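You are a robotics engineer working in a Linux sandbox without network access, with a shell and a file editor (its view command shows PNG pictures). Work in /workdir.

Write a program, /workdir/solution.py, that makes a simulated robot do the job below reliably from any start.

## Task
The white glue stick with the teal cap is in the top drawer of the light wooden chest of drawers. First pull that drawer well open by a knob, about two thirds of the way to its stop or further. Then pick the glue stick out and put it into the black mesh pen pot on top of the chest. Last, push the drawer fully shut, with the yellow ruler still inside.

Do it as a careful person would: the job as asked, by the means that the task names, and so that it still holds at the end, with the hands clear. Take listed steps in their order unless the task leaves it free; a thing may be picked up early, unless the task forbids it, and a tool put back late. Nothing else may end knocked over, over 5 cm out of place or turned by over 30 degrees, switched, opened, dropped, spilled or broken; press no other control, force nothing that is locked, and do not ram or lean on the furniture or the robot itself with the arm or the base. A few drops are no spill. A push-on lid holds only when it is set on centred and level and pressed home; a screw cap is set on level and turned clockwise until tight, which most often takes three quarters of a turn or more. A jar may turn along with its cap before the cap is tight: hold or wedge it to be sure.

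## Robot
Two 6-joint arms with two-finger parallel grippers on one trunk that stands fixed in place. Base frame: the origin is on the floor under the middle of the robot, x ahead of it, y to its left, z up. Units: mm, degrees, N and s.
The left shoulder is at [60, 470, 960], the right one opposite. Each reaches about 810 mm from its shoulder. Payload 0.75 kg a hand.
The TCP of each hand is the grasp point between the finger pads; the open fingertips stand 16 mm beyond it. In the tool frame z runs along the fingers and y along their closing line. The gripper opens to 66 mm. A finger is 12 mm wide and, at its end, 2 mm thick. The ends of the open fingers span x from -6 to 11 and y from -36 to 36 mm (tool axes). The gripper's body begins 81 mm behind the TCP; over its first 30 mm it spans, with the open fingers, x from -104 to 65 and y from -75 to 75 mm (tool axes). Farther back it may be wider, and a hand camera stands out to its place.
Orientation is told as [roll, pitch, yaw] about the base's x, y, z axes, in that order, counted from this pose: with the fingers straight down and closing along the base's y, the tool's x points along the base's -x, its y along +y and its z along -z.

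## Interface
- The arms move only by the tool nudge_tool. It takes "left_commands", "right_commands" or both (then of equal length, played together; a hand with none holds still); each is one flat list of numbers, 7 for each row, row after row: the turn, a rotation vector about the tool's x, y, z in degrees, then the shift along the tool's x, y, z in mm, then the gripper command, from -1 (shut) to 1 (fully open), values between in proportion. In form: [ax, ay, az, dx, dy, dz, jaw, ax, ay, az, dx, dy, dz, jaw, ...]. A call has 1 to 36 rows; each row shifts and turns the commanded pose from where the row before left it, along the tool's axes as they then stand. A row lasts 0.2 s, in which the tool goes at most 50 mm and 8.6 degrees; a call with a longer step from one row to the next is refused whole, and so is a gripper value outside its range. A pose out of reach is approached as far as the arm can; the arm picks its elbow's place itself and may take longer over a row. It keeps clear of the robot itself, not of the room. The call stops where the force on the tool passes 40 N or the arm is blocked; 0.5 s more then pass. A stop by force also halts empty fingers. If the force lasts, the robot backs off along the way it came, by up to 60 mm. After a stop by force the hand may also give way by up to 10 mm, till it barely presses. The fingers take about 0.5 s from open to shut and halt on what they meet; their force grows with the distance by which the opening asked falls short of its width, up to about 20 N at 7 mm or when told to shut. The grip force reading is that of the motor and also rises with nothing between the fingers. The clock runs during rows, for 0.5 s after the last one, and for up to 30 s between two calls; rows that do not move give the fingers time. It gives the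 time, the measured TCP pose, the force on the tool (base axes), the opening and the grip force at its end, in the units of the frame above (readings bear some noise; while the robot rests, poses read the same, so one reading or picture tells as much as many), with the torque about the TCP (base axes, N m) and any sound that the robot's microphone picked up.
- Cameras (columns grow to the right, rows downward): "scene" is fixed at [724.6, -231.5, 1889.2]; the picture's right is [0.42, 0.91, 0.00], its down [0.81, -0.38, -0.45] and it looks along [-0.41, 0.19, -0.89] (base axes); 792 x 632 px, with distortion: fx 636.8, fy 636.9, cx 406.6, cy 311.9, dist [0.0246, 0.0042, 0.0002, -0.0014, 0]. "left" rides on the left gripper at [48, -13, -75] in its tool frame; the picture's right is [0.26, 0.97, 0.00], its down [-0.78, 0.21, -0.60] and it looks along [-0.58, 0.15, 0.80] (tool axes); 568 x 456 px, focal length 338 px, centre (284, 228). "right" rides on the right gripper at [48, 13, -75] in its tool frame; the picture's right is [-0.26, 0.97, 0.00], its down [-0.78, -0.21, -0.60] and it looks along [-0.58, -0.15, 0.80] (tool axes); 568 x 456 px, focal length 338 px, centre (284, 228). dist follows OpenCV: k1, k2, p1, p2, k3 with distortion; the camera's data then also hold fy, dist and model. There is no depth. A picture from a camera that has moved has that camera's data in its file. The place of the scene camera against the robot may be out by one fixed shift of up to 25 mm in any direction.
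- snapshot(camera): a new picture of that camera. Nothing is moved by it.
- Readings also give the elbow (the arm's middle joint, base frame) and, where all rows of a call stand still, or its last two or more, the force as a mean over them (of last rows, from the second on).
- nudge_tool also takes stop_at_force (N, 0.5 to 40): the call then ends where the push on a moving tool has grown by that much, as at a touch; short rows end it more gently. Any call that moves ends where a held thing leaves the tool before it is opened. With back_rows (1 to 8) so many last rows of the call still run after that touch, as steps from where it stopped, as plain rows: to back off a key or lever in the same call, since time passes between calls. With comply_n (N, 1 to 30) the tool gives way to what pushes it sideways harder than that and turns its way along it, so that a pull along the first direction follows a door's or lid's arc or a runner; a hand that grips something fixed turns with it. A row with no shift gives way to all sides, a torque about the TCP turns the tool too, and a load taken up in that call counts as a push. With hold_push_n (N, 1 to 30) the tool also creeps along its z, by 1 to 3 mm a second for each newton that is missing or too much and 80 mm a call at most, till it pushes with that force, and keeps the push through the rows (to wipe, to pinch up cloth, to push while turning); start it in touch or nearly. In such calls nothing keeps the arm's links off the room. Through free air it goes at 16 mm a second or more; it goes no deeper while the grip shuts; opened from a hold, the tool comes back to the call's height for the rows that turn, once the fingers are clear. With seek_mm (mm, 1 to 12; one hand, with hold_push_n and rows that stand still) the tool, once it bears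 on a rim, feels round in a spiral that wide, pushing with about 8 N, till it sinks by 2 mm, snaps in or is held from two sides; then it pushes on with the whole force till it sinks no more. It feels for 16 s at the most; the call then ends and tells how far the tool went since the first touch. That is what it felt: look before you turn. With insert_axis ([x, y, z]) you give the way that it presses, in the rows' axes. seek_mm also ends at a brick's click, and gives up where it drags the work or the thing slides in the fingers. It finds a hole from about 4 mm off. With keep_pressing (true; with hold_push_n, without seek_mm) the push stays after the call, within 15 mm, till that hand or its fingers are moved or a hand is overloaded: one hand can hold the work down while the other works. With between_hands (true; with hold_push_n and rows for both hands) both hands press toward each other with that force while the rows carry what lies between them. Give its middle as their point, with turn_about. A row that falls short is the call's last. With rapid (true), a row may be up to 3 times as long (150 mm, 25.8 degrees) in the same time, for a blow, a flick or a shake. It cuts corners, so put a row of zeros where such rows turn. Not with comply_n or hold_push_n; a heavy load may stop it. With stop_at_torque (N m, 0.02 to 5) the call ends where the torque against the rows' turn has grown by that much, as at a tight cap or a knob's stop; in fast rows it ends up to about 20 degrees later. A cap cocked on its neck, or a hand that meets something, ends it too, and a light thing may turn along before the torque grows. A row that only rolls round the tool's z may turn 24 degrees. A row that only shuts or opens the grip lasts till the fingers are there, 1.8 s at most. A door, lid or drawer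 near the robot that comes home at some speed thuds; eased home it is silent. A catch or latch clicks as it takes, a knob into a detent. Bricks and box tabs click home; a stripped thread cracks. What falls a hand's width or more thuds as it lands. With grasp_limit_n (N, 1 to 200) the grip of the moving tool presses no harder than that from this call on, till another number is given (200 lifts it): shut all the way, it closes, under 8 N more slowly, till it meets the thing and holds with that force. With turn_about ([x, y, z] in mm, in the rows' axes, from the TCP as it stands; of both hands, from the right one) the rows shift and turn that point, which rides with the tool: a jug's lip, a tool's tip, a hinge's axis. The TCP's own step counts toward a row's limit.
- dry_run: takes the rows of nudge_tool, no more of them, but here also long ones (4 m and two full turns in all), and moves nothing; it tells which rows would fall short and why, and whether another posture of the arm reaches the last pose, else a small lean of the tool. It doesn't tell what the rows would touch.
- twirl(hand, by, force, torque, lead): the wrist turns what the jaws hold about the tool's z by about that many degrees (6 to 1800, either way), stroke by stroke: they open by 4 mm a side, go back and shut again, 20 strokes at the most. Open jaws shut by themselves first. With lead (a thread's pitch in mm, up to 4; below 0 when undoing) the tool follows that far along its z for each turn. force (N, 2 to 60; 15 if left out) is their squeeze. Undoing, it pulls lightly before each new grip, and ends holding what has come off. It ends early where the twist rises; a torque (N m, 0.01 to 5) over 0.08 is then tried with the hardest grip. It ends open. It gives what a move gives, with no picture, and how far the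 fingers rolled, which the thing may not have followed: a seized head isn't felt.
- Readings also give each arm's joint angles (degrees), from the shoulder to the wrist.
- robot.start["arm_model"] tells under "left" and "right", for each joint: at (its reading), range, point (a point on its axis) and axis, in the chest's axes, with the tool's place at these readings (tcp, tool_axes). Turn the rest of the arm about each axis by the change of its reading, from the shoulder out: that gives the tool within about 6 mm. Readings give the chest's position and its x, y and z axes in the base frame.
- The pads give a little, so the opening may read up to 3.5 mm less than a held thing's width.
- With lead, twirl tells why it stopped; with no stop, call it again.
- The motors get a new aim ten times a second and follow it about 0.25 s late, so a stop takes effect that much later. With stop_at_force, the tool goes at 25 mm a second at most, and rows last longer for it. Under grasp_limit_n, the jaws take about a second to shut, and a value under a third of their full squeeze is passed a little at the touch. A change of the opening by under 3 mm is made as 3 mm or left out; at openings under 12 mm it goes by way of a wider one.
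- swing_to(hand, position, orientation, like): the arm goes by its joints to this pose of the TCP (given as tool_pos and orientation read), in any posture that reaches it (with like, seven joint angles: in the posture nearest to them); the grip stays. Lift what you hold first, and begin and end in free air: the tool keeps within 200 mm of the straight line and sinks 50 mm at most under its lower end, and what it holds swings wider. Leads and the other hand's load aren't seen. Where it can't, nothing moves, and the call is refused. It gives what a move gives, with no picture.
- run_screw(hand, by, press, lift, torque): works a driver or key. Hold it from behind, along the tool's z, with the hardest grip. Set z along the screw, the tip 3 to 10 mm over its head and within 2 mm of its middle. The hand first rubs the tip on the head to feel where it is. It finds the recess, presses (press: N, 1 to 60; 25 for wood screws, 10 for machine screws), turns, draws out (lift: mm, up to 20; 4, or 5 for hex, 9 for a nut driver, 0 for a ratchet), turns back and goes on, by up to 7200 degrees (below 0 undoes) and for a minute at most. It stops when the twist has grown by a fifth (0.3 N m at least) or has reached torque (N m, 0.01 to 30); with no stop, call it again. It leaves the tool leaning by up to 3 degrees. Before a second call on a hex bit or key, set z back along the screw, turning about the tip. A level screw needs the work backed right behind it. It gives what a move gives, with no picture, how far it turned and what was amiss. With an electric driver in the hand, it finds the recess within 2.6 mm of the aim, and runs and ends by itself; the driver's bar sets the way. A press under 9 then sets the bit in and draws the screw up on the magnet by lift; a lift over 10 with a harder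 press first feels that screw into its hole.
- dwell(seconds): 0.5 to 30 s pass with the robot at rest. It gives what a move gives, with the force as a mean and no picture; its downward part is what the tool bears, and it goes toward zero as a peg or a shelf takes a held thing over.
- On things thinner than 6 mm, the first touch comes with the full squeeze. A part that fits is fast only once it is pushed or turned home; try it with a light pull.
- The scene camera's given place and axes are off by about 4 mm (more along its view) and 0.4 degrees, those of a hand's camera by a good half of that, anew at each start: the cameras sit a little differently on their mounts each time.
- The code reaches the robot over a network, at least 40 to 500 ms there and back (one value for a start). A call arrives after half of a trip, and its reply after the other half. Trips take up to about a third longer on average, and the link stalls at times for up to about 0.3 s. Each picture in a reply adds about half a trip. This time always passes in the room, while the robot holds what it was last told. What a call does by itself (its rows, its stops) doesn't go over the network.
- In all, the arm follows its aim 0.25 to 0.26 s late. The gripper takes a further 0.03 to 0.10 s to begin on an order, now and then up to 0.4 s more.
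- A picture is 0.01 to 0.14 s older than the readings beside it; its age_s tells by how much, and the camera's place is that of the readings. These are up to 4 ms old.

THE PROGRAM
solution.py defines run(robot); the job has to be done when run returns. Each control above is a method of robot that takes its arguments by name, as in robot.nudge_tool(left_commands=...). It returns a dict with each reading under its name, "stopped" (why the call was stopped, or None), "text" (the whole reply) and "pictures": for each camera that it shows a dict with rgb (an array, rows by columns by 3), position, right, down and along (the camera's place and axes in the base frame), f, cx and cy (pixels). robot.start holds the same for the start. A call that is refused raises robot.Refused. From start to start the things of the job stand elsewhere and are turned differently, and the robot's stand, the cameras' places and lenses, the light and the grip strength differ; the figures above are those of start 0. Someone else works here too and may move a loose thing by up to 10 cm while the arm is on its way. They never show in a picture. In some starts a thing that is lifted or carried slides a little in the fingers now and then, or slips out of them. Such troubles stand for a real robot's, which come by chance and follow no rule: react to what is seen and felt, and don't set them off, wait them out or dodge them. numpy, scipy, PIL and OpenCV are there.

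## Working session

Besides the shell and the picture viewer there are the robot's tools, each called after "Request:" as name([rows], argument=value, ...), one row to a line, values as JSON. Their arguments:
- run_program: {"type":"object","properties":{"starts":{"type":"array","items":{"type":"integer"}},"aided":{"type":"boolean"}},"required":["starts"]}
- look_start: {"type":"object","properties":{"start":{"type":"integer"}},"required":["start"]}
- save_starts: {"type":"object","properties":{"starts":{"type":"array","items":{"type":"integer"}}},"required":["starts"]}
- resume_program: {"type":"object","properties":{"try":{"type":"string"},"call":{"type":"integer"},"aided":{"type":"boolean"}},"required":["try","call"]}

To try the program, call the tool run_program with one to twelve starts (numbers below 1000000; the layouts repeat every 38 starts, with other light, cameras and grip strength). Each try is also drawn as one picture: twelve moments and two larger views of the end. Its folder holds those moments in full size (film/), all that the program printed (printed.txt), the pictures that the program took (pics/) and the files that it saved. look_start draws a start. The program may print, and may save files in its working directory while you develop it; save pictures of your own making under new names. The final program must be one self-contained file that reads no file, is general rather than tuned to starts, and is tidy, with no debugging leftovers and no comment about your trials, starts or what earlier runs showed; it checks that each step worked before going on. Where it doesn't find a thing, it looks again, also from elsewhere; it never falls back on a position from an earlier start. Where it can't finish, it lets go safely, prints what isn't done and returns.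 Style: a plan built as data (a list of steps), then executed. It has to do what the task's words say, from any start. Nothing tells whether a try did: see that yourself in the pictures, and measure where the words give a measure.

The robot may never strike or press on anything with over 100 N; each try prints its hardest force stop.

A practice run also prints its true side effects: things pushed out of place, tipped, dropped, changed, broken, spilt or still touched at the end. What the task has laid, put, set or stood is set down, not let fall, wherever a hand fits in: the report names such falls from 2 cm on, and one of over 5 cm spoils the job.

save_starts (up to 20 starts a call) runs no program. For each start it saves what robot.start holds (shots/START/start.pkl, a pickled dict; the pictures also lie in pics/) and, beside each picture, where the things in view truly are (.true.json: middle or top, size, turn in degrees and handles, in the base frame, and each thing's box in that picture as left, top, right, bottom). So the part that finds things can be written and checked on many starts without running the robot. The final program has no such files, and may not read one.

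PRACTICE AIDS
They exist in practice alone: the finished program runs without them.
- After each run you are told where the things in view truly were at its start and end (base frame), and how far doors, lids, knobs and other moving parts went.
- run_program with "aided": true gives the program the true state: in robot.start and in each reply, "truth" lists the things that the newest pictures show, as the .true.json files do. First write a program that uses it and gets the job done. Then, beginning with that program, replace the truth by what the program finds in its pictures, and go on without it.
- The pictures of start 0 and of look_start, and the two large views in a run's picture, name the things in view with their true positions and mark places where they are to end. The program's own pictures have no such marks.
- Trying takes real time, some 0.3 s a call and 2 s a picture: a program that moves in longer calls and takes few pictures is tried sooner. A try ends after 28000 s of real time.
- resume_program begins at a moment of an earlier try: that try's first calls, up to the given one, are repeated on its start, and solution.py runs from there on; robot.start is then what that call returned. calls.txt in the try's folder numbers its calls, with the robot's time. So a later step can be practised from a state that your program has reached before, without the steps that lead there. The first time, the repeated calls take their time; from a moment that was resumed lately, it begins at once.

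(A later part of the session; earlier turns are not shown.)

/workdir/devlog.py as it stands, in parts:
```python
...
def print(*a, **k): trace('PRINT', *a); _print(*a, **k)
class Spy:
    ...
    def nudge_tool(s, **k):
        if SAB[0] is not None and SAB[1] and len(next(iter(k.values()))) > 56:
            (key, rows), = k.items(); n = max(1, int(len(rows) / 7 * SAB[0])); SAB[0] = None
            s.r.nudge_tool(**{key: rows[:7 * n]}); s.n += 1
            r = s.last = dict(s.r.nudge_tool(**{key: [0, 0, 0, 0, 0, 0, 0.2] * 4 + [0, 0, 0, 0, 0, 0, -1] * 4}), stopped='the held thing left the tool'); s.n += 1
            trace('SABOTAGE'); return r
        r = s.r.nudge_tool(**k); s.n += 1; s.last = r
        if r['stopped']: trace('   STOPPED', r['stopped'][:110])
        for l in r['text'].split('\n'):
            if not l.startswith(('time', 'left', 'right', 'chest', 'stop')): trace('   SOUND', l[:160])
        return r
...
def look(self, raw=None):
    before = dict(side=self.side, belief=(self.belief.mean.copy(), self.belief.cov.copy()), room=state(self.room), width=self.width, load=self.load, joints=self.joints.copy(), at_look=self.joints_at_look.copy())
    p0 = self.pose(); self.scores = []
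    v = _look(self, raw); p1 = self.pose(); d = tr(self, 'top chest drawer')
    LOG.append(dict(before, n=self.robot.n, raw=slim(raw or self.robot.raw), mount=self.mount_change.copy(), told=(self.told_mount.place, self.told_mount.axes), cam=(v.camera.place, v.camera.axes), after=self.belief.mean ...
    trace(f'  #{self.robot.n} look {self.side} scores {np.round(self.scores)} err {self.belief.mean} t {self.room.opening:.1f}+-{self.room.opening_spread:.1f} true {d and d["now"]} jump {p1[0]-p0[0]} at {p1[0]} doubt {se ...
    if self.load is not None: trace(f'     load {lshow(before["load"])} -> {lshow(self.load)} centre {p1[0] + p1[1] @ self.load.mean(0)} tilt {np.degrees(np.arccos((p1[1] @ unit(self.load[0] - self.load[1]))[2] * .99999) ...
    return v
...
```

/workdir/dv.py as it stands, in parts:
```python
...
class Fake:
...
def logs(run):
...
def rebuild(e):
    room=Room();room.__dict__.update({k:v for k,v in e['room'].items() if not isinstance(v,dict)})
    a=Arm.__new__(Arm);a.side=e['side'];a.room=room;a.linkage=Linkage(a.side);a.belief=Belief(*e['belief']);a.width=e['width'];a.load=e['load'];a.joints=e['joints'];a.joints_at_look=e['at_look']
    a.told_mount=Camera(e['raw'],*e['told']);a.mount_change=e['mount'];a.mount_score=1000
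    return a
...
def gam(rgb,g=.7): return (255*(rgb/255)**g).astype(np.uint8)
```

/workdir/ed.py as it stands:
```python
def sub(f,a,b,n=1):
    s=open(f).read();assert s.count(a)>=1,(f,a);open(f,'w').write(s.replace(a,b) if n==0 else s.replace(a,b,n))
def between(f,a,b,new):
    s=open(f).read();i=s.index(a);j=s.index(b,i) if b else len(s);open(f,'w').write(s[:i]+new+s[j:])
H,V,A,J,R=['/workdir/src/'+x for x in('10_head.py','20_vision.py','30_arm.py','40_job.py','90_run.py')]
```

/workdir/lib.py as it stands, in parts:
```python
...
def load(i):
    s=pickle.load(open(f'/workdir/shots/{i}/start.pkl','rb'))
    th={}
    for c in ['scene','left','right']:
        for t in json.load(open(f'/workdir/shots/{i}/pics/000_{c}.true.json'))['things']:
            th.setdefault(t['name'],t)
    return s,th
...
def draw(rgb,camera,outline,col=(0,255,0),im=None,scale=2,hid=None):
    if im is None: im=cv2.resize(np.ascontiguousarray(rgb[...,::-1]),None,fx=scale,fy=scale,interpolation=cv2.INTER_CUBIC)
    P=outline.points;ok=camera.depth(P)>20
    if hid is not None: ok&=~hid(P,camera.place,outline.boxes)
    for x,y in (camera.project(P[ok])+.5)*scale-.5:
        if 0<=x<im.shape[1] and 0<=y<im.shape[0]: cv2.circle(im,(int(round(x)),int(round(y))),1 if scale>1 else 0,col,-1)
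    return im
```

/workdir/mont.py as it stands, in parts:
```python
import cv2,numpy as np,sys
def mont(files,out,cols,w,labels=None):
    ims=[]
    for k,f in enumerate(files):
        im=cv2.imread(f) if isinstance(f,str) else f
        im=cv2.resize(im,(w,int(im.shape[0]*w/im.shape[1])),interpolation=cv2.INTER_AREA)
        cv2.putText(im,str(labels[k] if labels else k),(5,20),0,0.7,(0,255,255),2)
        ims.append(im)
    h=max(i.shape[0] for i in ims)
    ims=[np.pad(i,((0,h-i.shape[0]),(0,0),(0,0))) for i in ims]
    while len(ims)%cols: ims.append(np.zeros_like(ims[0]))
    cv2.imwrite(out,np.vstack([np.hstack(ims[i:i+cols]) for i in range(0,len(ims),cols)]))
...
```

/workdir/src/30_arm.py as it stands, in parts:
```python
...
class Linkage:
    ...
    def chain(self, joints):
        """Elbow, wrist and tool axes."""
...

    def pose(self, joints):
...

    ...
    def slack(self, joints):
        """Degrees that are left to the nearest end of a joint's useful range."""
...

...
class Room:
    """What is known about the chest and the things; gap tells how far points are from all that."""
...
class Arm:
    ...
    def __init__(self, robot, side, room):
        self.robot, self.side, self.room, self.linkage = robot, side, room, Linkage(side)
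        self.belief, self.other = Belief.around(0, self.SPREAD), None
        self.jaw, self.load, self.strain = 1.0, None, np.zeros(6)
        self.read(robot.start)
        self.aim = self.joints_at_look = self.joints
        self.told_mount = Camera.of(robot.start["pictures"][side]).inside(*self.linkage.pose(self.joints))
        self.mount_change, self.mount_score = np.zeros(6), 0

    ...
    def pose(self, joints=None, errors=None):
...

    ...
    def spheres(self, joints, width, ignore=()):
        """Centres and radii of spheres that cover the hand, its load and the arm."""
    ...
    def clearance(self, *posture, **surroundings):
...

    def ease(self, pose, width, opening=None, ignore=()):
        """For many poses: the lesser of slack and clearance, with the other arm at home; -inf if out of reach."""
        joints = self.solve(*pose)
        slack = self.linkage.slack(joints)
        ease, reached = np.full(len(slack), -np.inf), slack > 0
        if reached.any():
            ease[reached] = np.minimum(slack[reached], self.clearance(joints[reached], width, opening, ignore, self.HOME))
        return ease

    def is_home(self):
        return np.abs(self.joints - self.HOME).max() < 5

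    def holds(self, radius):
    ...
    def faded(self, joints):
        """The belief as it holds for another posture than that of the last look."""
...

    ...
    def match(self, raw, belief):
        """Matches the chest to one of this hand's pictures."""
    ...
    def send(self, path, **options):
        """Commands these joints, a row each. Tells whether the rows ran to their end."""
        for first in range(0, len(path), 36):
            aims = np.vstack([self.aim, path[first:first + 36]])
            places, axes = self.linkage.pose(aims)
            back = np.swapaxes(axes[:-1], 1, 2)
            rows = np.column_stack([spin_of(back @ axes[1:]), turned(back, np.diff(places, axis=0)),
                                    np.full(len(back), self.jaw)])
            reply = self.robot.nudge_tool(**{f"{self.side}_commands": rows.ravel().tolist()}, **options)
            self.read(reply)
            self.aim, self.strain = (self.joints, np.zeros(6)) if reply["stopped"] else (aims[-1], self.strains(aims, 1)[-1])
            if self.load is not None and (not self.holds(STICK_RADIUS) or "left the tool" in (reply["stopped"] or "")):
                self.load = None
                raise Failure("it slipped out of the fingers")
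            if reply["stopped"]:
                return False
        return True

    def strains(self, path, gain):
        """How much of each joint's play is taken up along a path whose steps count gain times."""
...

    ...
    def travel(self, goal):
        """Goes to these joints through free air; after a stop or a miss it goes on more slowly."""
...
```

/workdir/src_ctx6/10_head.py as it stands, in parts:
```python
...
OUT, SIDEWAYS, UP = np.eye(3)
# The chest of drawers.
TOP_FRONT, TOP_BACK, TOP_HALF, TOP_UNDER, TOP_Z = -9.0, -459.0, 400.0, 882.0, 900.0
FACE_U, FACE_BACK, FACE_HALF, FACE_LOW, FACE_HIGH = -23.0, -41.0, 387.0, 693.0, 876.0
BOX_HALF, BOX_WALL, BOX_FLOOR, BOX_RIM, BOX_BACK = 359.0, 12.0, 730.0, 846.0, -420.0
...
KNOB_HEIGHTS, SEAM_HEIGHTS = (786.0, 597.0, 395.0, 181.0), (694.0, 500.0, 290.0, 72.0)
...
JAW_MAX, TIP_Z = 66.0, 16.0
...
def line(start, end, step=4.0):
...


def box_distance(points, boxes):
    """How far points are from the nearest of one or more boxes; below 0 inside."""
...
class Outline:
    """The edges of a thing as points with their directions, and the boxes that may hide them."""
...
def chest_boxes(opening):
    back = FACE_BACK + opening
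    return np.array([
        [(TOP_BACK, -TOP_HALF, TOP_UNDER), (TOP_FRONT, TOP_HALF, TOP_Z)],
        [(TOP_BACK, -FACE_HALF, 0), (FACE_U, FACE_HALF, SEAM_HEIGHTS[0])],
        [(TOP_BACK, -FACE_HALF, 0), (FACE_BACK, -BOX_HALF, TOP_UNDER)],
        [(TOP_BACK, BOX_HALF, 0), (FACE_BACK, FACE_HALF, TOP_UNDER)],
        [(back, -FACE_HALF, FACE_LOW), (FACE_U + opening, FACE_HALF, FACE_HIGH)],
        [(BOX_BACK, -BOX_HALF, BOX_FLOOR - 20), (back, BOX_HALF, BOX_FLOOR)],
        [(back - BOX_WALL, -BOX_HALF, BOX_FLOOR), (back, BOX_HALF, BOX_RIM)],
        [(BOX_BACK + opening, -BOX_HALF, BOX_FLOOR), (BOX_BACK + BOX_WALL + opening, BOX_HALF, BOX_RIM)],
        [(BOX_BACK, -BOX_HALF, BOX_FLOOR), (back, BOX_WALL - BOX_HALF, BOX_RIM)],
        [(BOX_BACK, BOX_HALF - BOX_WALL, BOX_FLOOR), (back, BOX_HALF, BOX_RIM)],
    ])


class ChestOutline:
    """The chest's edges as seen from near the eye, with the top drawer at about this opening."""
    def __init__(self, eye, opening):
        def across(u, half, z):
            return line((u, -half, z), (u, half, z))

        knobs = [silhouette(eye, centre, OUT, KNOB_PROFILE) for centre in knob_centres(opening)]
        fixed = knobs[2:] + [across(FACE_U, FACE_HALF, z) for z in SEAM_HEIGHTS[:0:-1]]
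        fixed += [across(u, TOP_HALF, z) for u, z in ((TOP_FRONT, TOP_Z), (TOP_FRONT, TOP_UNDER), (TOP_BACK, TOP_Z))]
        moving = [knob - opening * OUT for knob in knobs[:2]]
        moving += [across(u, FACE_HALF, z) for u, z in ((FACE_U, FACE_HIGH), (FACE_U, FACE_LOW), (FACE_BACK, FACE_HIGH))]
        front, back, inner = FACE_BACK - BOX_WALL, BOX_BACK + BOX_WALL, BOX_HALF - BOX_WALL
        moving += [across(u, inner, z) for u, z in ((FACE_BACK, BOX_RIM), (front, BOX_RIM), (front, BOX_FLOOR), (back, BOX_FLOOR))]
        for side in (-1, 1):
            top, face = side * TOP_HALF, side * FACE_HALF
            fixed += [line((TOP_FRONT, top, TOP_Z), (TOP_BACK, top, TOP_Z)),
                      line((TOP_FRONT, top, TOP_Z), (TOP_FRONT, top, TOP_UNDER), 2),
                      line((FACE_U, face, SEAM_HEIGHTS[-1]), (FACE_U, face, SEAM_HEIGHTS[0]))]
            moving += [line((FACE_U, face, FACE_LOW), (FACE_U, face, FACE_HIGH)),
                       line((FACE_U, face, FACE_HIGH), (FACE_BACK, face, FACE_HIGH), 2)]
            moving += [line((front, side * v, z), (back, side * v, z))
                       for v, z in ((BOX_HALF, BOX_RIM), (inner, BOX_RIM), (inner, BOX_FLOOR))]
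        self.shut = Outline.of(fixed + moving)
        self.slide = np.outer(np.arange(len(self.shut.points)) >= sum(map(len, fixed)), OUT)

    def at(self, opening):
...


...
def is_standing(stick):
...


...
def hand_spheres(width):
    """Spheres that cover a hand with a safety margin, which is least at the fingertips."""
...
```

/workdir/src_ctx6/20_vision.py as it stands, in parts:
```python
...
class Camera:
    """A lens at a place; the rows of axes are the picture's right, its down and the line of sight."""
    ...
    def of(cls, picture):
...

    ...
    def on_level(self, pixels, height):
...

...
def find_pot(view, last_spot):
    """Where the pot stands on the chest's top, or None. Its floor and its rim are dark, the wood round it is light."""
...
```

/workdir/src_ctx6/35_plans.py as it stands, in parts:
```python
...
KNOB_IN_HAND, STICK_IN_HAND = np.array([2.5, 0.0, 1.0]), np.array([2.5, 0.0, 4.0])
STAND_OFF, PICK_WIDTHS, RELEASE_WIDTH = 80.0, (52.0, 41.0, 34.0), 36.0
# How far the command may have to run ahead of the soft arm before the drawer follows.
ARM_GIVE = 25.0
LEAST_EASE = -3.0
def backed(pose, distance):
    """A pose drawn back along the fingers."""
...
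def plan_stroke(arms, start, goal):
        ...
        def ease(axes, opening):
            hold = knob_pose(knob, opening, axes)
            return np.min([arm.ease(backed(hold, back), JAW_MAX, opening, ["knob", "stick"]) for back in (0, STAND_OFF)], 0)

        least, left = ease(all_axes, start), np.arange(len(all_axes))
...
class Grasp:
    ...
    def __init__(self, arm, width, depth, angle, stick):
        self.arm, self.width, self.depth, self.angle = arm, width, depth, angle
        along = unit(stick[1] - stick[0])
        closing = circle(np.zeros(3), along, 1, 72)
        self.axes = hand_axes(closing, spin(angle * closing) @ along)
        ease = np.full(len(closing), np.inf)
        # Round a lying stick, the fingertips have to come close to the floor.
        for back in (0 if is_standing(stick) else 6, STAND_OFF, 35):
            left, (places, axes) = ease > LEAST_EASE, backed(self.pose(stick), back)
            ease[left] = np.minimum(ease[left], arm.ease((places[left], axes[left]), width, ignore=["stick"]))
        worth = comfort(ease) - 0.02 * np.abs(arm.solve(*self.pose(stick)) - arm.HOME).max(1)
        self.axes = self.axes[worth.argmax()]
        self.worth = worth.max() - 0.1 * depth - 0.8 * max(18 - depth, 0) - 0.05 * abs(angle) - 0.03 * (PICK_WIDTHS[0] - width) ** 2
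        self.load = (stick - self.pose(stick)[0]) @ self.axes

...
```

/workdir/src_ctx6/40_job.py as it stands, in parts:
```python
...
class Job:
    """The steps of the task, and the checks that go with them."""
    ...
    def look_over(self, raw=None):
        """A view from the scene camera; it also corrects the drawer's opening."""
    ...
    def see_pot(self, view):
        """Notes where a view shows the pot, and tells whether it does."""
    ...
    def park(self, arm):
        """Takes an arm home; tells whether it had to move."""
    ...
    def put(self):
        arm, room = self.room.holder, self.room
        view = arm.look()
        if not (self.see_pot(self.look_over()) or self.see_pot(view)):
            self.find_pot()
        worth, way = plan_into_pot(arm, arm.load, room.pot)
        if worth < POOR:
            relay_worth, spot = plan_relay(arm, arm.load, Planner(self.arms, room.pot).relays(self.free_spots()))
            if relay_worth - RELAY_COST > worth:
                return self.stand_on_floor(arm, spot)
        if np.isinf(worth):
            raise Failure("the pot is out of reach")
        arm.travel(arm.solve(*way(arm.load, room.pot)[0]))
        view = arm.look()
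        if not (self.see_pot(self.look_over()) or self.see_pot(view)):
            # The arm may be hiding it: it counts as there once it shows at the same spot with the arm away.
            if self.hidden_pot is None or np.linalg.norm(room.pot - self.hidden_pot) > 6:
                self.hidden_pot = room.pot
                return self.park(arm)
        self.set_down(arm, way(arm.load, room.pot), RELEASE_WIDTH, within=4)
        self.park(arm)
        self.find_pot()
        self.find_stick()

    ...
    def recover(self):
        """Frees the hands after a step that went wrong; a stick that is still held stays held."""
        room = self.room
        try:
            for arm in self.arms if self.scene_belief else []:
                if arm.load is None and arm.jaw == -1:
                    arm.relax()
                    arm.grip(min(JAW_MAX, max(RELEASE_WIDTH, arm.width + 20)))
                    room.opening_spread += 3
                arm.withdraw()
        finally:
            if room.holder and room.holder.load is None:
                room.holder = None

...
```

```bash
cd /workdir && cat > t70.py <<'E'
from dv import *
import re
D=pickle.load(open('runs/028_start0/dry.pkl','rb'))
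st=pickle.load(open('shots/0/start.pkl','rb'))
job=Job(Fake(st));arm=job.arms[1];L=arm.linkage
import collections
C=collections.Counter();B=[]
for aims,t in D:
    m=re.search(r'\(row (\d+): ([^;]*); short by ([\d.]+) mm and ([\d.]+)',t)
    if not m: C['ok']+=1;continue
    row=int(m[1]);C[m[2],row<15]+=1
    if 'body' in m[2] and row>=15:
        s=min(1,float(m[3])/10);q=aims[row]*(1-s)+aims[row-1]*s
        c,r=arm.spheres(q,66.);g=box_distance(c,Room.ROBOT)-r;k=g.argmin()
        B.append((q,g[k],k,r[k],c[k],float(m[3])))
print(C)
G=np.array([b[1] for b in B]);print(np.percentile(G,[0,5,25,50,75,95,100]))
loc,rad=hand_spheres(66.)
for k in sorted({b[2] for b in B}):
    g=[b[1] for b in B if b[2]==k];print(k,loc[k] if k<len(loc) else 'link',len(g),np.percentile(g,[0,50,100]))
pickle.dump(B,open('bound.pkl','wb'))
E
OMP_NUM_THREADS=1 python3 t70.py
```

```text
Counter({("the arm would meet the robot's body", False): 428, 'ok': 272})
[-38.3 -18.1 -10.5  -6.7  -2.2   0.8  13.1]
0 [ -1.1 -33.   16. ] 2 [-0.8  0.2  1.2]
1 [ -1.1 -35.   16. ] 3 [-0.4  0.5  1.1]
3 [  8.7 -35.   16. ] 3 [-0.8  0.3  0.4]
4 [-1.1 33.  16. ] 4 [-1.   0.3  1.7]
5 [-1.1 35.  16. ] 2 [-0.8 -0.6 -0.5]
6 [ 8.7 33.  16. ] 1 [-2.3 -2.3 -2.3]
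7 [ 8.7 35.  16. ] 6 [-1.4  0.4  1.8]
9 [ -4.1 -38.4   8. ] 1 [0.8 0.8 0.8]
13 [-4.1 38.4  8. ] 4 [-2.7 -1.4 -0.9]
15 [10.6 38.4  8. ] 2 [-2.2 -0.5  1.1]
17 [ -7.2 -41.7   0. ] 4 [-2.3 -1.4 -1.3]
19 [ 12.5 -41.7   0. ] 1 [-1.5 -1.5 -1.5]
21 [-7.2 41.7  0. ] 1 [-1.3 -1.3 -1.3]
22 [12.5 33.   0. ] 1 [13. 13. 13.]
23 [12.5 41.7  0. ] 2 [-1.7 -1.6 -1.5]
25 [-10.2 -45.1  -8. ] 1 [-1.8 -1.8 -1.8]
27 [ 14.5 -45.1  -8. ] 4 [-2.4 -2.3 -1.1]
29 [-10.2  45.1  -8. ] 4 [-3.6 -2.5 -0.8]
31 [14.5 45.1 -8. ] 2 [-3.2 -2.2 -1.2]
33 [-13.3 -48.4 -16. ] 6 [-2.7 -1.7 -0.1]
35 [ 16.4 -48.4 -16. ] 3 [-3.8 -3.  -2.1]
37 [-13.3  48.4 -16. ] 3 [-2.5 -2.2 -0. ]
39 [ 16.4  48.4 -16. ] 3 [-4.5 -3.1 -2.9]
41 [-16.3 -51.8 -24. ] 3 [-2.6 -0.9 -0.4]
43 [ 18.3 -51.8 -24. ] 3 [-5.8 -3.1 -2.1]
45 [-16.3  51.8 -24. ] 1 [-1.4 -1.4 -1.4]
47 [ 18.3  51.8 -24. ] 1 [-3. -3. -3.]
49 [-20.1 -55.2 -34. ] 8 [-2.5 -2.3 -0.4]
51 [ 20.7 -55.2 -34. ] 7 [-4.2 -2.9 -1.4]
53 [-20.1  55.2 -34. ] 3 [-2.8 -2.3 -0.3]
55 [ 20.7  55.2 -34. ] 11 [-5.7 -3.1 10. ]
57 [-24.7 -55.2 -46. ] 4 [-2.9 -1.3 -0.9]
59 [ 23.6 -55.2 -46. ] 2 [-0.9 -0.3  0.3]
60 [-24.7  33.  -46. ] 1 [-3.9 -3.9 -3.9]
61 [-24.7  55.2 -46. ] 8 [-3.9 -2.2  0.9]
63 [ 23.6  55.2 -46. ] 8 [-2.1 -1.3  4.6]
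65 [-25.4 -55.2 -62. ] 1 [-1.4 -1.4 -1.4]
67 [ 24.1 -55.2 -62. ] 1 [-1.9 -1.9 -1.9]
69 [-25.4  55.2 -62. ] 3 [-2.8 -1.6 -0.1]
71 [ 24.1  55.2 -62. ] 1 [-0.9 -0.9 -0.9]
72 [-18. -70. -86.] 21 [-26.1  -5.5   5.8]
79 [-18.  70. -86.] 22 [-14.   -6.   -1.6]
80 [ 22. -70. -86.] 17 [-38.3 -10.2   1. ]
87 [ 22.  70. -86.] 27 [-30.8  -8.7  13.1]
88 [ -98.  -15. -103.] 48 [-17.4  -9.9   3.9]
89 [ -98.  -15. -125.] 29 [-19.5 -10.3   1.9]
90 [ -98.   15. -103.] 45 [-35.7  -9.7  -1.9]
91 [ -98.   15. -125.] 17 [-18.8  -9.7  -4. ]
96 [ 54. -13. -81.] 16 [-22.3 -11.2  -0.2]
97 [ 54.  13. -81.] 18 [-36.6  -9.9  -0.7]
99 [ -45.   15. -115.] 1 [-6. -6. -6.]
102 [   0.    0. -140.] 11 [-13.4  -8.6  -6.9]
103 [   0.    0. -170.] 4 [-17.4  -9.5  -8.1]
104 [   0.    0. -200.] 23 [-27.2 -16.    6.3]
```

```bash
cd /workdir && cat > t71.py <<'E'
from dv import *
B=pickle.load(open('bound.pkl','rb'))
st=pickle.load(open('shots/0/start.pkl','rb'))
job=Job(Fake(st));arm=job.arms[1];L=arm.linkage
loc,rad=hand_spheres(66.)
for q,g,k,r,c,sh in B:
    if g>2.5:
        e,w,ax=L.chain(q);print(q,round(g,1),k,c,sh,'wrist',w,'elbow',e)
arm=job.arms[0]
q=np.array([77.9, 56.0, 55.5, -42.4, 77.6, -40.9])
for err in (np.zeros(9),np.array([-0.2,-0.3,-0.2,2.2,0.7,1.8,0,0,0])):
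    arm.belief.mean=err
    c,r=arm.spheres(q,66.);g=box_distance(c,Room.ROBOT)-r
    for k in np.argsort(g)[:4]: print(k,g[k],c[k],r[k])
    print(arm.linkage.chain(q)[:2])
E
OMP_NUM_THREADS=1 python3 t71.py
```

```text
[ -21.    29.7  144.8   49.5   80.9 -153.7] 13.0 22 [ 178.3 -378.7  849.3] 8.0 wrist [ 274.2 -552.2  892.1] elbow [ 247.5 -542.  1190.8]
[-26.4   3.2 152.   39.3  59.2  59.5] 5.8 72 [ 159.8 -476.   917.1] 10.0 wrist [ 241.3 -559.9  983.9] elbow [ 128.5 -504.  1256.2]
[  0.9  16.4 148.6  22.8  33.1 113.1] 3.9 88 [ 176.6 -508.5  858.8] 5.0 wrist [ 279.9 -466.6  941. ] elbow [ 202.3 -467.8 1230.8]
[ 42.8  20.9 135.1 -23.3  86.6 -20.4] 13.1 87 [ 165.8 -361.9  926.8] 11.0 wrist [ 269.  -276.1  944.5] elbow [ 179.7 -359.  1218.7]
[ -35.5   19.3  150.4   54.2   56.9 -142.8] 4.6 63 [ 183.4 -463.8  834.7] 7.0 wrist [ 230.3 -591.6  928. ] elbow [ 186.9 -560.6 1223.2]
[ -5.5  33.8 162.6 104.  103.9 -12.9] 6.3 104 [ 191.3 -482.9  888.1] 9.0 wrist [ 191.4 -482.6  888.1] elbow [ 275.7 -490.7 1175.9]
[-37.9  21.  158.9  94.7  86.   76. ] 4.2 104 [ 189.2 -570.9  918.7] 5.0 wrist [ 189.4 -570.7  918.7] elbow [ 188.8 -570.3 1218.7]
[-12.6  36.4 161.3 124.8  98.1 -50.6] 3.4 104 [ 191.6 -499.8  880. ] 13.0 wrist [ 191.8 -499.6  880. ] elbow [ 280.8 -519.5 1165.8]
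[ -17.6    1.6  157.1   60.1   51.5 -155.1] 10.0 55 [ 185.4 -420.1  843.3] 10.0 wrist [ 228.9 -523.6  978.7] elbow [ 125.1 -490.6 1258.2]
88 -9.872467041015625 [ 184.1 -115.6  834.7] 20.0
89 -3.84539794921875 [ 170.3 -120.   851.2] 20.0
92 7.817657470703125 [197.  -96.5 850.6] 20.0
91 10.234586715698242 [ 189.  -141.1  861.2] 20.0
(array([ 119.2,  194. , 1078. ]), array([177.7, -78.9, 968. ]))
88 -8.553606986999512 [ 184.6 -118.6  839.4] 20.0
89 1.379638671875 [ 171.3 -123.3  856.4] 20.0
92 10.103899002075195 [196.9 -98.6 854.5] 20.0
72 11.076583862304688 [193.3 -21.1 851. ] 14.0
(array([ 119.2,  194. , 1078. ]), array([177.7, -78.9, 968. ]))
```

```bash
cd /workdir && cat > t72.py <<'E'
from dv import *
c=[]
for run in sorted(glob.glob('runs/02[1-6]_*')):
    run=run[5:]
    try: L=pickle.load(open(f'runs/{run}/log.pkl','rb'))
    except Exception as e: continue
    for e in L:
        if e['side']!='scene' and e['opening']>200 and e['cam'][0][2]<935 and e['cam'][1][2][0]<-0.55 and e['cam'][0][0]<260 and e['sure']:
            print(run,e['n'],e['cam'][0],e['cam'][1][2]*10,round(e['opening']))
E
OMP_NUM_THREADS=1 python3 t72.py | head -50
```

```text
025_start20 35 [ 174.4 -257.   929. ] [-8.2 -3.9 -4.2] 274
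025_start20 38 [ 149.7 -265.1  894.8] [-8.3 -3.8 -4.1] 274
025_start23 77 [256.7 -97.  898.6] [-6.3  5.4 -5.6] 340
026_start22 58 [ 157.4 -214.6  880.8] [-6.2  7.8 -0.7] 271
026_start22 60 [ 148.2 -191.8  852.1] [-6.3  7.7 -0.7] 271
026_start22 62 [ 135.4 -166.6  830.1] [-6.3  7.7 -0.7] 271
026_start22 64 [ 134.4 -164.9  830.4] [-6.3  7.7 -0.8] 271
026_start22 66 [ 130.6 -214.1  896.5] [-6.3  7.7 -0.8] 271
026_start24 36 [ 151.3 -206.2  870.3] [-8.1  5.9  0.2] 258
026_start24 38 [ 132.2 -186.   842. ] [-8.1  5.9  0.1] 258
026_start24 40 [ 112.4 -165.5  822.8] [-8.1  5.9  0.1] 258
026_start24 42 [ 112.1 -164.5  823. ] [-8.1  5.9  0.1] 258
026_start24 44 [ 134.2 -223.2  896.5] [-8.1  5.9  0.1] 258
026_start25 36 [ 123.7 -272.6  902.1] [-7.6  3.4 -5.6] 277
026_start25 42 [ 164.6 -279.3  925.5] [-7.6  3.4 -5.6] 277
026_start26 57 [ 139.1 -284.6  931.7] [-7.6  4.3 -4.9] 279
026_start26 59 [ 127.9 -272.7  898. ] [-7.6  4.3 -4.8] 279
026_start26 65 [ 126.1 -265.1  902.8] [-7.6  4.3 -4.9] 279
026_start27 54 [ 138.9 -239.2  910. ] [-8.5  4.1 -3.3] 273
026_start27 56 [ 126.6 -223.4  882.8] [-8.5  4.1 -3.2] 273
026_start27 58 [ 110.5 -214.8  853.4] [-8.5  4.1 -3.2] 273
026_start27 62 [ 146.8 -283.8  916.7] [-8.5  4.1 -3.2] 273
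026_start29 31 [ 184.6 -246.5  892. ] [-9.3  3.7 -0.3] 275
026_start29 46 [ 187.  -242.8  891.6] [-9.3  3.7 -0.3] 276
026_start29 61 [ 188.4 -242.   890.3] [-9.3  3.7 -0.4] 275
026_start29 76 [ 189.4 -241.   890.4] [-9.2  3.8 -0.4] 275
```

```bash
cd /workdir && cat > t73.py <<'E'
from dv import *
ims=[];lab=[]
for spec in sys.argv[1:]:
    run,ns=spec.split(':')
    for e in logs(run):
        if str(e['n']) in ns.split(','):
            cam=Camera(e['raw'],*e['cam']);t=e['opening'];im=draw(gam(e['raw']['rgb'],.5),cam,ChestOutline(e['cam'][0],t).at(t),hid=hidden)
            ex=[line((-41,-360,z),(-41,360,z),12) for z in (864,)]
            draw(None,cam,Outline.of(ex),(0,0,255),im)
            b=BOX_BACK+BOX_WALL+t
            ex=[line((b,-347,846),(b,347,846),12)]+[line((b,v,730),(b,v,846),8) for v in(-347,347)]
            draw(None,cam,Outline.of(ex),(255,255,0),im)
            ims.append(im);lab.append(f"{run[9:]} {e['n']}")
mont(ims,'v/a.png',2,800,lab)
E
OMP_NUM_THREADS=1 python3 t73.py 026_start22:58,62 026_start24:36,40
```

```text
(no output)
```

View /workdir/v/a.png

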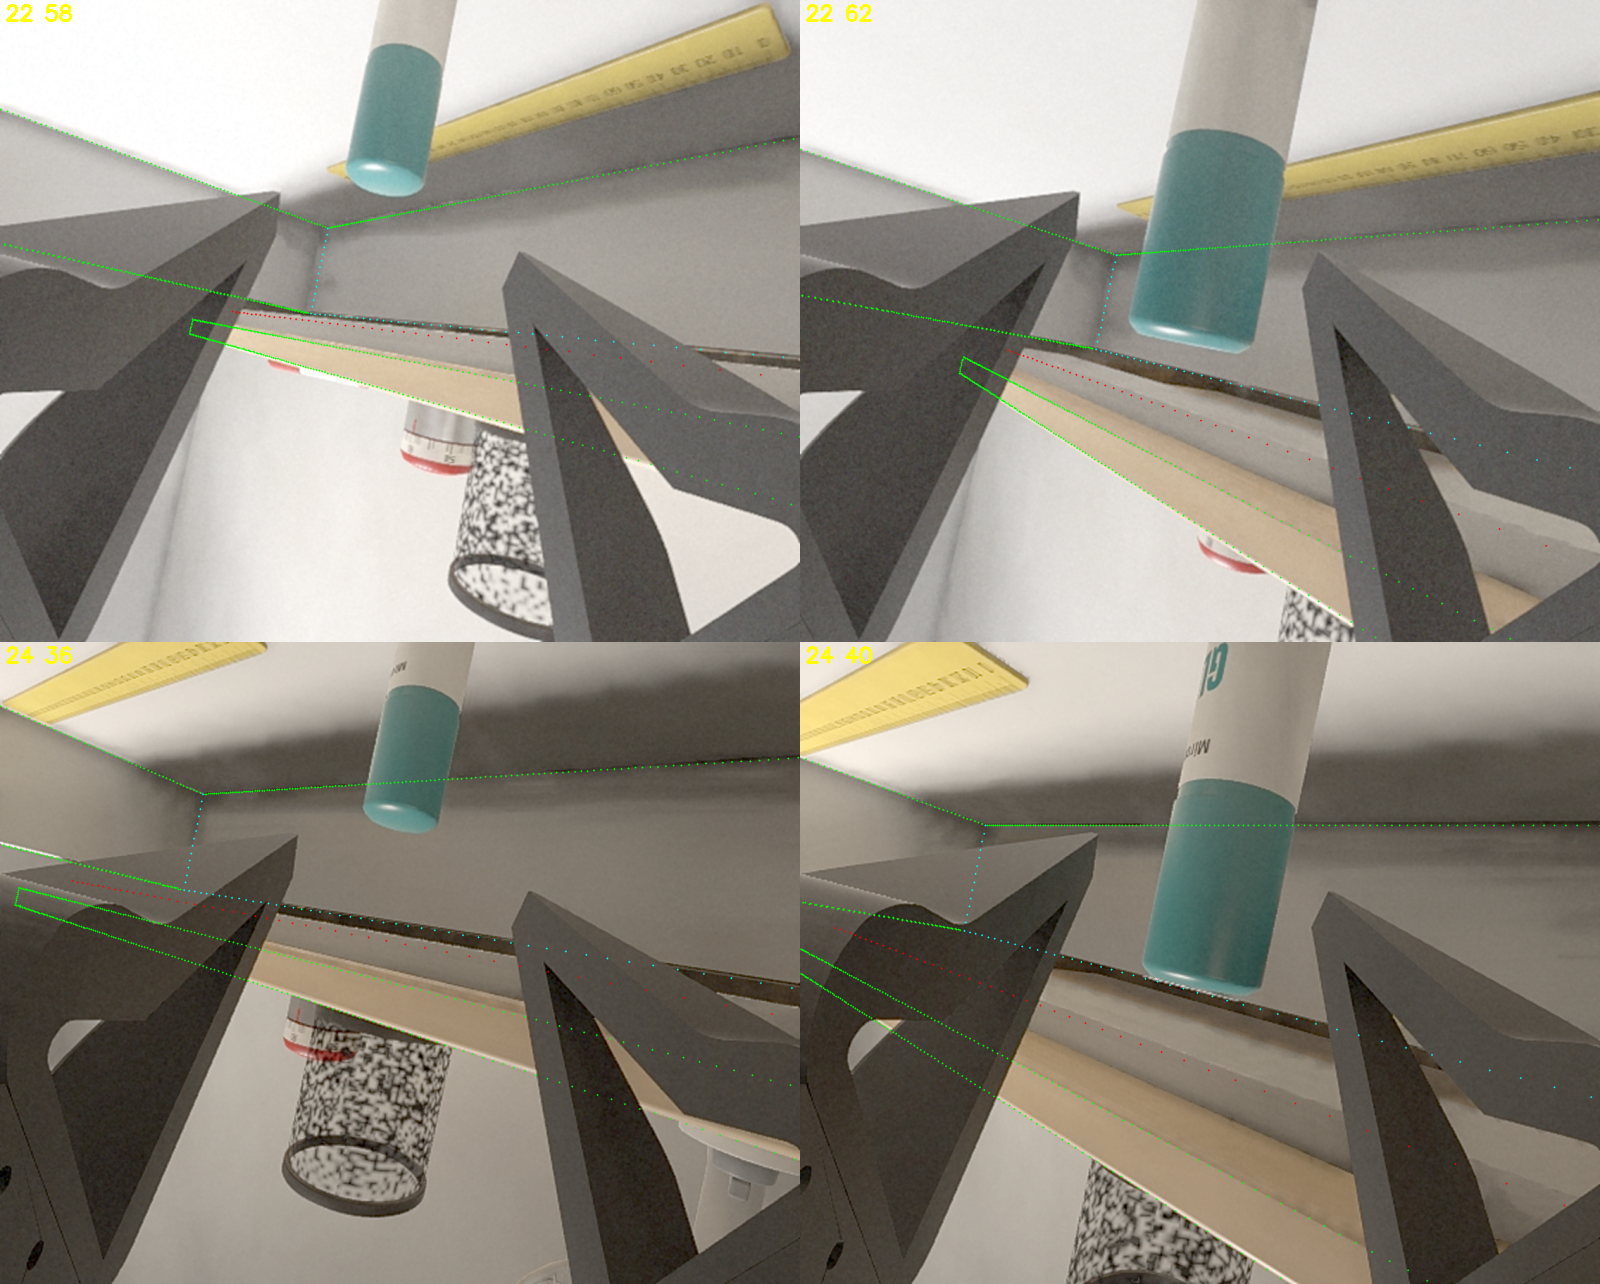

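```bash
cd /workdir && cat > t74.py <<'E'
from dv import *
s=568/800
for run,n,pts,z in [('026_start22',62,[(400,388),(480,408),(300,362)],864),('026_start24',40,[(400,1012-642),(500,1040-642),(300,985-642)],864),('026_start22',62,[(450,472),(500,492)],882),('026_start24',40,[(300,1070-642),(500,1158-642)],882)]:
    e=[e for e in logs(run) if e['n']==n][0];cam=Camera(e['raw'],*e['cam'])
    print(cam.on_level(np.array(pts)*s,z))
E
OMP_NUM_THREADS=1 python3 t74.py; cat tv1.py | head -40
```

```text
[[-210.3  230.9  864. ]
 [-236.   137.4  864. ]
 [-179.4  405.9  864. ]]
[[-190.9   47.4  864. ]
 [-198.4  -34.6  864. ]
 [-175.   146.8  864. ]]
[[-50.4  -3.2 882. ]
 [-53.6 -32.4 882. ]]
[[ -41.1  -10.   882. ]
 [ -44.3 -108.3  882. ]]
from dv import *
for i in map(int,sys.argv[1:]):
    s,th=load(i);job=Job(Fake(s));t0=time.time()
    try: job.find_chest()
    except (Failure,AttributeError) as e: print(i,'FAIL',e);continue
    o,u,v=frame(th)
    pot=(np.array(th['pen pot']['centre'])-o)@np.column_stack([u,v,UP])
    r=find_pot(job.look_over(s['pictures']['scene']))
    print(i,'chest',((job.room.origin-o)@job.room.axes)[:2],f'{np.degrees(job.room.axes[:,0]@v):.1f}','pot',None if r is None else r-pot[:2],f'wide {job.widest} t {job.room.opening:.1f} {time.time()-t0:.0f}s',flush=True)
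```

```bash
cd /workdir && python3 - <<'E'
from ed import *
sub(H,"TOP_FRONT, TOP_BACK, TOP_HALF, TOP_UNDER, TOP_Z = -9.0, -459.0, 400.0, 882.0, 900.0",
      "TOP_FRONT, TOP_BACK, TOP_HALF, TOP_UNDER, TOP_Z, CEILING = -9.0, -459.0, 400.0, 882.0, 900.0, 864.0")
sub(H,"""        [(TOP_BACK, -FACE_HALF, 0), (FACE_U, FACE_HALF, SEAM_HEIGHTS[0])],
""","""        [(TOP_BACK, -FACE_HALF, CEILING), (FACE_BACK, FACE_HALF, TOP_Z)],
        [(TOP_BACK, -FACE_HALF, 0), (FACE_U, FACE_HALF, SEAM_HEIGHTS[0])],
""")
sub(H,"""        moving = [knob - opening * OUT for knob in knobs[:2]]
""","""        fixed += [across(FACE_BACK, BOX_HALF, z) for z in (TOP_UNDER, CEILING)]
        moving = [knob - opening * OUT for knob in knobs[:2]]
""")
sub(H,"""        moving += [across(u, inner, z) for u, z in ((FACE_BACK, BOX_RIM), (front, BOX_RIM), (front, BOX_FLOOR), (back, BOX_FLOOR))]
""","""        moving += [across(FACE_BACK, inner, BOX_RIM)]
        moving += [across(u, inner, z) for u in (front, back) for z in (BOX_RIM, BOX_FLOOR)]
""")
sub(H,"""            moving += [line((front, side * v, z), (back, side * v, z))
""","""            moving += [line((u, side * inner, BOX_FLOOR), (u, side * inner, BOX_RIM)) for u in (front, back)]
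            moving += [line((front, side * v, z), (back, side * v, z))
""")
E
cat > t75.py <<'E'
from dv import *
import multiprocessing as mp
def one(run):
    out=[]
    for e in logs(run):
        if e['side']=='scene' or e['opening']<100: continue
        a=rebuild(e);a.mount_score=1e9;p_old=a.pose(errors=e['after'])[0];p0=a.pose()[0]
        m=a.match(e['raw'],a.faded(a.joints));p=a.pose(errors=m.belief.mean[:9])[0]
        d=np.linalg.norm(p-p_old)
        out.append((d,m.score))
        if d>4: print(run,e['n'],'old jump',p_old-p0,'new jump',p-p0,f'score {m.score:.0f} t {m.belief.mean[9]:.0f} was {e["opening"]:.0f}',flush=True)
    return out
with mp.Pool(2) as P: R=sum(P.map(one,[r[5:] for a in sys.argv[1:] for r in sorted(glob.glob('runs/'+a))]),[])
R=np.array(R);print(len(R),np.percentile(R[:,0],[50,90,99]),np.percentile(R[:,1],[1,10,50]))
E
OMP_NUM_THREADS=1 timeout 550 python3 t75.py '026_*' '025_*'
```

```text
026_start22 58 old jump [ 5.3 -1.2 -0.4] new jump [-0.  -2.7  1. ] score 71 t 271 was 271
026_start27 58 old jump [-0.2  0.  -0.5] new jump [3.2 0.8 1.9] score 72 t 273 was 273
026_start29 31 old jump [-8.5  2.5 14.1] new jump [ 8.  -0.6  3.4] score 70 t 274 was 275
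026_start29 46 old jump [-7.   2.3  9.1] new jump [ 9.1 -3.  -1.5] score 67 t 275 was 276
026_start29 61 old jump [-4.2  3.1  8.1] new jump [ 7.1 -3.5 -4.4] score 67 t 275 was 275
026_start29 76 old jump [-3.4  2.9  7.4] new jump [ 4.4 -2.1 -4.6] score 67 t 275 was 275
025_start23 64 old jump [-6.9  0.9  7.7] new jump [-0.8 -0.6 -0.9] score 90 t 341 was 343
025_start23 70 old jump [11.8  4.4  2.9] new jump [ 7.3 -3.8 -6.3] score 135 t 342 was 340
025_start23 73 old jump [-2.2 -1.2  0.2] new jump [-3.1 -5.9 -9.8] score 97 t 341 was 340
025_start23 91 old jump [0. 0. 0.] new jump [ 5.   9.1 -5.5] score 20 t 342 was 343
173 [ 0.1  3.  18.6] [14.6 28.3 65.7]
```

```bash
cd /workdir && for r in runs/02[1-6]_*; do echo -n "$r: "; grep -E "^> (take|put|find_pot|set_down|stand_on|recover|stroke|view_of)|^     pot False|PRINT" $r/trace.txt | sed -E 's/^> ([a-z_]+).*/\1/; s/^ +pot False.*/NOPOT/; s/PRINT (.*)/[\1]/' | tr '\n' ' ' | cut -c1-330; echo; done
```

```text
runs/021_start23: 
runs/022_start23: 
runs/023_start23: 
runs/024_start2: 
runs/025_start10: find_pot stroke take view_of put set_down find_pot stroke [Done.] 

runs/025_start15: find_pot stroke stroke take view_of put set_down find_pot stroke stroke [Done.] 

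runs/025_start16: find_pot stroke stroke take view_of put set_down find_pot stroke stroke [Done.] 

runs/025_start18: find_pot stroke take view_of put set_down find_pot stroke [Done.] 

runs/025_start20: find_pot stroke take view_of put NOPOT NOPOT put set_down find_pot stroke view_of stroke stroke [Done.] 

runs/025_start23: find_pot stroke stroke take view_of [pick the glue stick out: it is no longer where it was] recover view_of [pick the glue stick out: there is no room for the hand round it] recover take view_of put stand_on_floor set_down take view_of put set_down find_pot stroke stroke [Done.] 

runs/026_start22: find_pot stroke stroke view_of take view_of put set_down find_pot stroke [push the drawer fully shut: the hand did not get to its goal] recover stroke [push the drawer fully shut: the hand did not get to its goal] recover stroke [push the drawer fully shut: the hand did not get to its goal] recover stroke [push the drawer fully 

runs/026_start24: find_pot stroke take view_of put set_down find_pot stroke stroke [Done.] 

runs/026_start25: find_pot stroke take view_of put set_down find_pot stroke [Done.] 

runs/026_start26: find_pot stroke stroke view_of take view_of put set_down find_pot stroke [Done.] 

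runs/026_start27: find_pot stroke stroke take view_of put set_down find_pot stroke stroke [Done.] 

runs/026_start29: find_pot stroke take view_of [pick the glue stick out: it is no longer where it was] recover take view_of [pick the glue stick out: it is no longer where it was] recover take view_of [pick the glue stick out: it is no longer where it was] recover take view_of [pick the glue stick out: it is no longer where it was] recover take v
grep: runs/021_start23/trace.txt: No such file or directory
grep: runs/022_start23/trace.txt: No such file or directory
grep: runs/023_start23/trace.txt: No such file or directory
grep: runs/024_start2/trace.txt: No such file or directory
```

```bash
cd /workdir && python3 - <<'E'
from ed import *
P='/workdir/src/35_plans.py'
sub(P,"""            return np.min([arm.ease(backed(hold, back), JAW_MAX, opening, ["knob", "stick"]) for back in (0, STAND_OFF)], 0)
""","""            return np.min([arm.ease(backed(hold, back), JAW_MAX, opening, ["knob", "stick"]) for back in WAY_IN], 0)
""")
sub(P,"""STAND_OFF, PICK_WIDTHS, RELEASE_WIDTH = 80.0, (52.0, 41.0, 34.0), 36.0
""","""STAND_OFF, PICK_WIDTHS, RELEASE_WIDTH = 80.0, (52.0, 41.0, 34.0), 36.0
WAY_IN = np.linspace(0, STAND_OFF, 5)
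""")
sub(P,"""        for back in (0 if is_standing(stick) else 6, STAND_OFF, 35):
""","""        for back in np.maximum(WAY_IN, 0 if is_standing(stick) else 6):
""")
sub(A,"""        self.jaw, self.load, self.strain = 1.0, None, np.zeros(6)
""","""        self.jaw, self.load, self.strain, self.troubles = 1.0, None, np.zeros(6), []
""")
sub(A,"""            ease[reached] = np.minimum(slack[reached], self.clearance(joints[reached], width, opening, ignore, self.HOME))
        return ease
""","""            ease[reached] = np.minimum(slack[reached], self.clearance(joints[reached], width, opening, ignore, self.HOME))
        # A posture near which things have gone wrong twice counts as a tight one.
        if len(self.troubles) > 1:
            ease = np.minimum(ease, 0.5 + np.sort(cdist(joints, self.troubles, "chebyshev"))[:, 1] / 4)
        return ease
""")
sub(A,"""            self.aim, self.strain = (self.joints, np.zeros(6)) if reply["stopped"] else (aims[-1], self.strains(aims, 1)[-1])
""","""            went = not reply["stopped"] and "out of reach" not in reply["text"]
            self.aim, self.strain = (aims[-1], self.strains(aims, 1)[-1]) if went else (self.joints, np.zeros(6))
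""")
sub(A,"""            if reply["stopped"]:
                return False
""","""            if not went:
                return False
""")
sub(J,"""            for arm in self.arms if self.scene_belief else []:
                if arm.load is None""","""            for arm in self.arms if self.scene_belief else []:
                arm.troubles += [] if arm.is_home() else [arm.joints]
                if arm.load is None""")
sub(J,"""        view = arm.look()
        if not (self.see_pot(self.look_over()) or self.see_pot(view)):
            self.find_pot()
""","""        view, waiting = arm.look(), arm.joints
        if not (self.see_pot(self.look_over()) or self.see_pot(view)):
            self.find_pot()
""")
sub(J,"""                return self.park(arm)
""","""                return arm.travel(waiting)
""")
sub('/workdir/devlog.py',"""            if not l.startswith(('time', 'left', 'right', 'chest', 'stop')): trace""","""            if not l.startswith(('time', 'left', 'right', 'chest', 'stop')) or 'out of reach' in l: trace""")
E
cat tp3.py; ./build.sh dev
```

```text
from tp2 import *
def show(g,room):
    if not g: return 'NONE'
    a=g.arm;p=g.pose(room.stick);l=g.load;w,way=plan_into_pot(a,l,room.pot);e,r=way(l,room.pot);foot=r[0]+r[1]@l[1];d=r[1]@unit(l[1]-l[0])
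    return f"{a.side[0]} {g.worth:.0f} w{g.width:.0f} d{g.depth} a{g.angle} cl {a.clearance(a.solve(*p),g.width,ignore=['stick']):.0f} | rel {w:.0f} fall {foot[2]-905:.0f} lean {np.degrees(np.arccos(-d[2]*.99999)):.0f} cl {a.clearance(a.solve(*r),RELEASE_WIDTH,ignore=['stick']):.0f} el {a.solve(*e)[2]:.0f} {a.solve(*r)[2]:.0f}"
for i in map(int,sys.argv[1:]):
    room,arms=world(i);wide=W.get(i,343);out=f'{i}';P=Planner(arms,room.pot)
    for t in sorted({min(275,wide),wide}):
        room.opening=t;room.stick=standing_stick(np.add(S[i],(t,0)),BOX_FLOOR);t0=time.time()
        G=grasps_of(arms,room.stick);t1=time.time()
        g,w=best_grasp(G,P.into_pot)
        out+=f' [{t}] {w:.0f}: {show(g,room)} {t1-t0:.0f}+{time.time()-t1:.0f}s'
        if w>POOR: break
        out+=f' pick {G and (G[0].arm.side[0],round(G[0].worth))}'
    print(out,flush=True)
1749 lines
```

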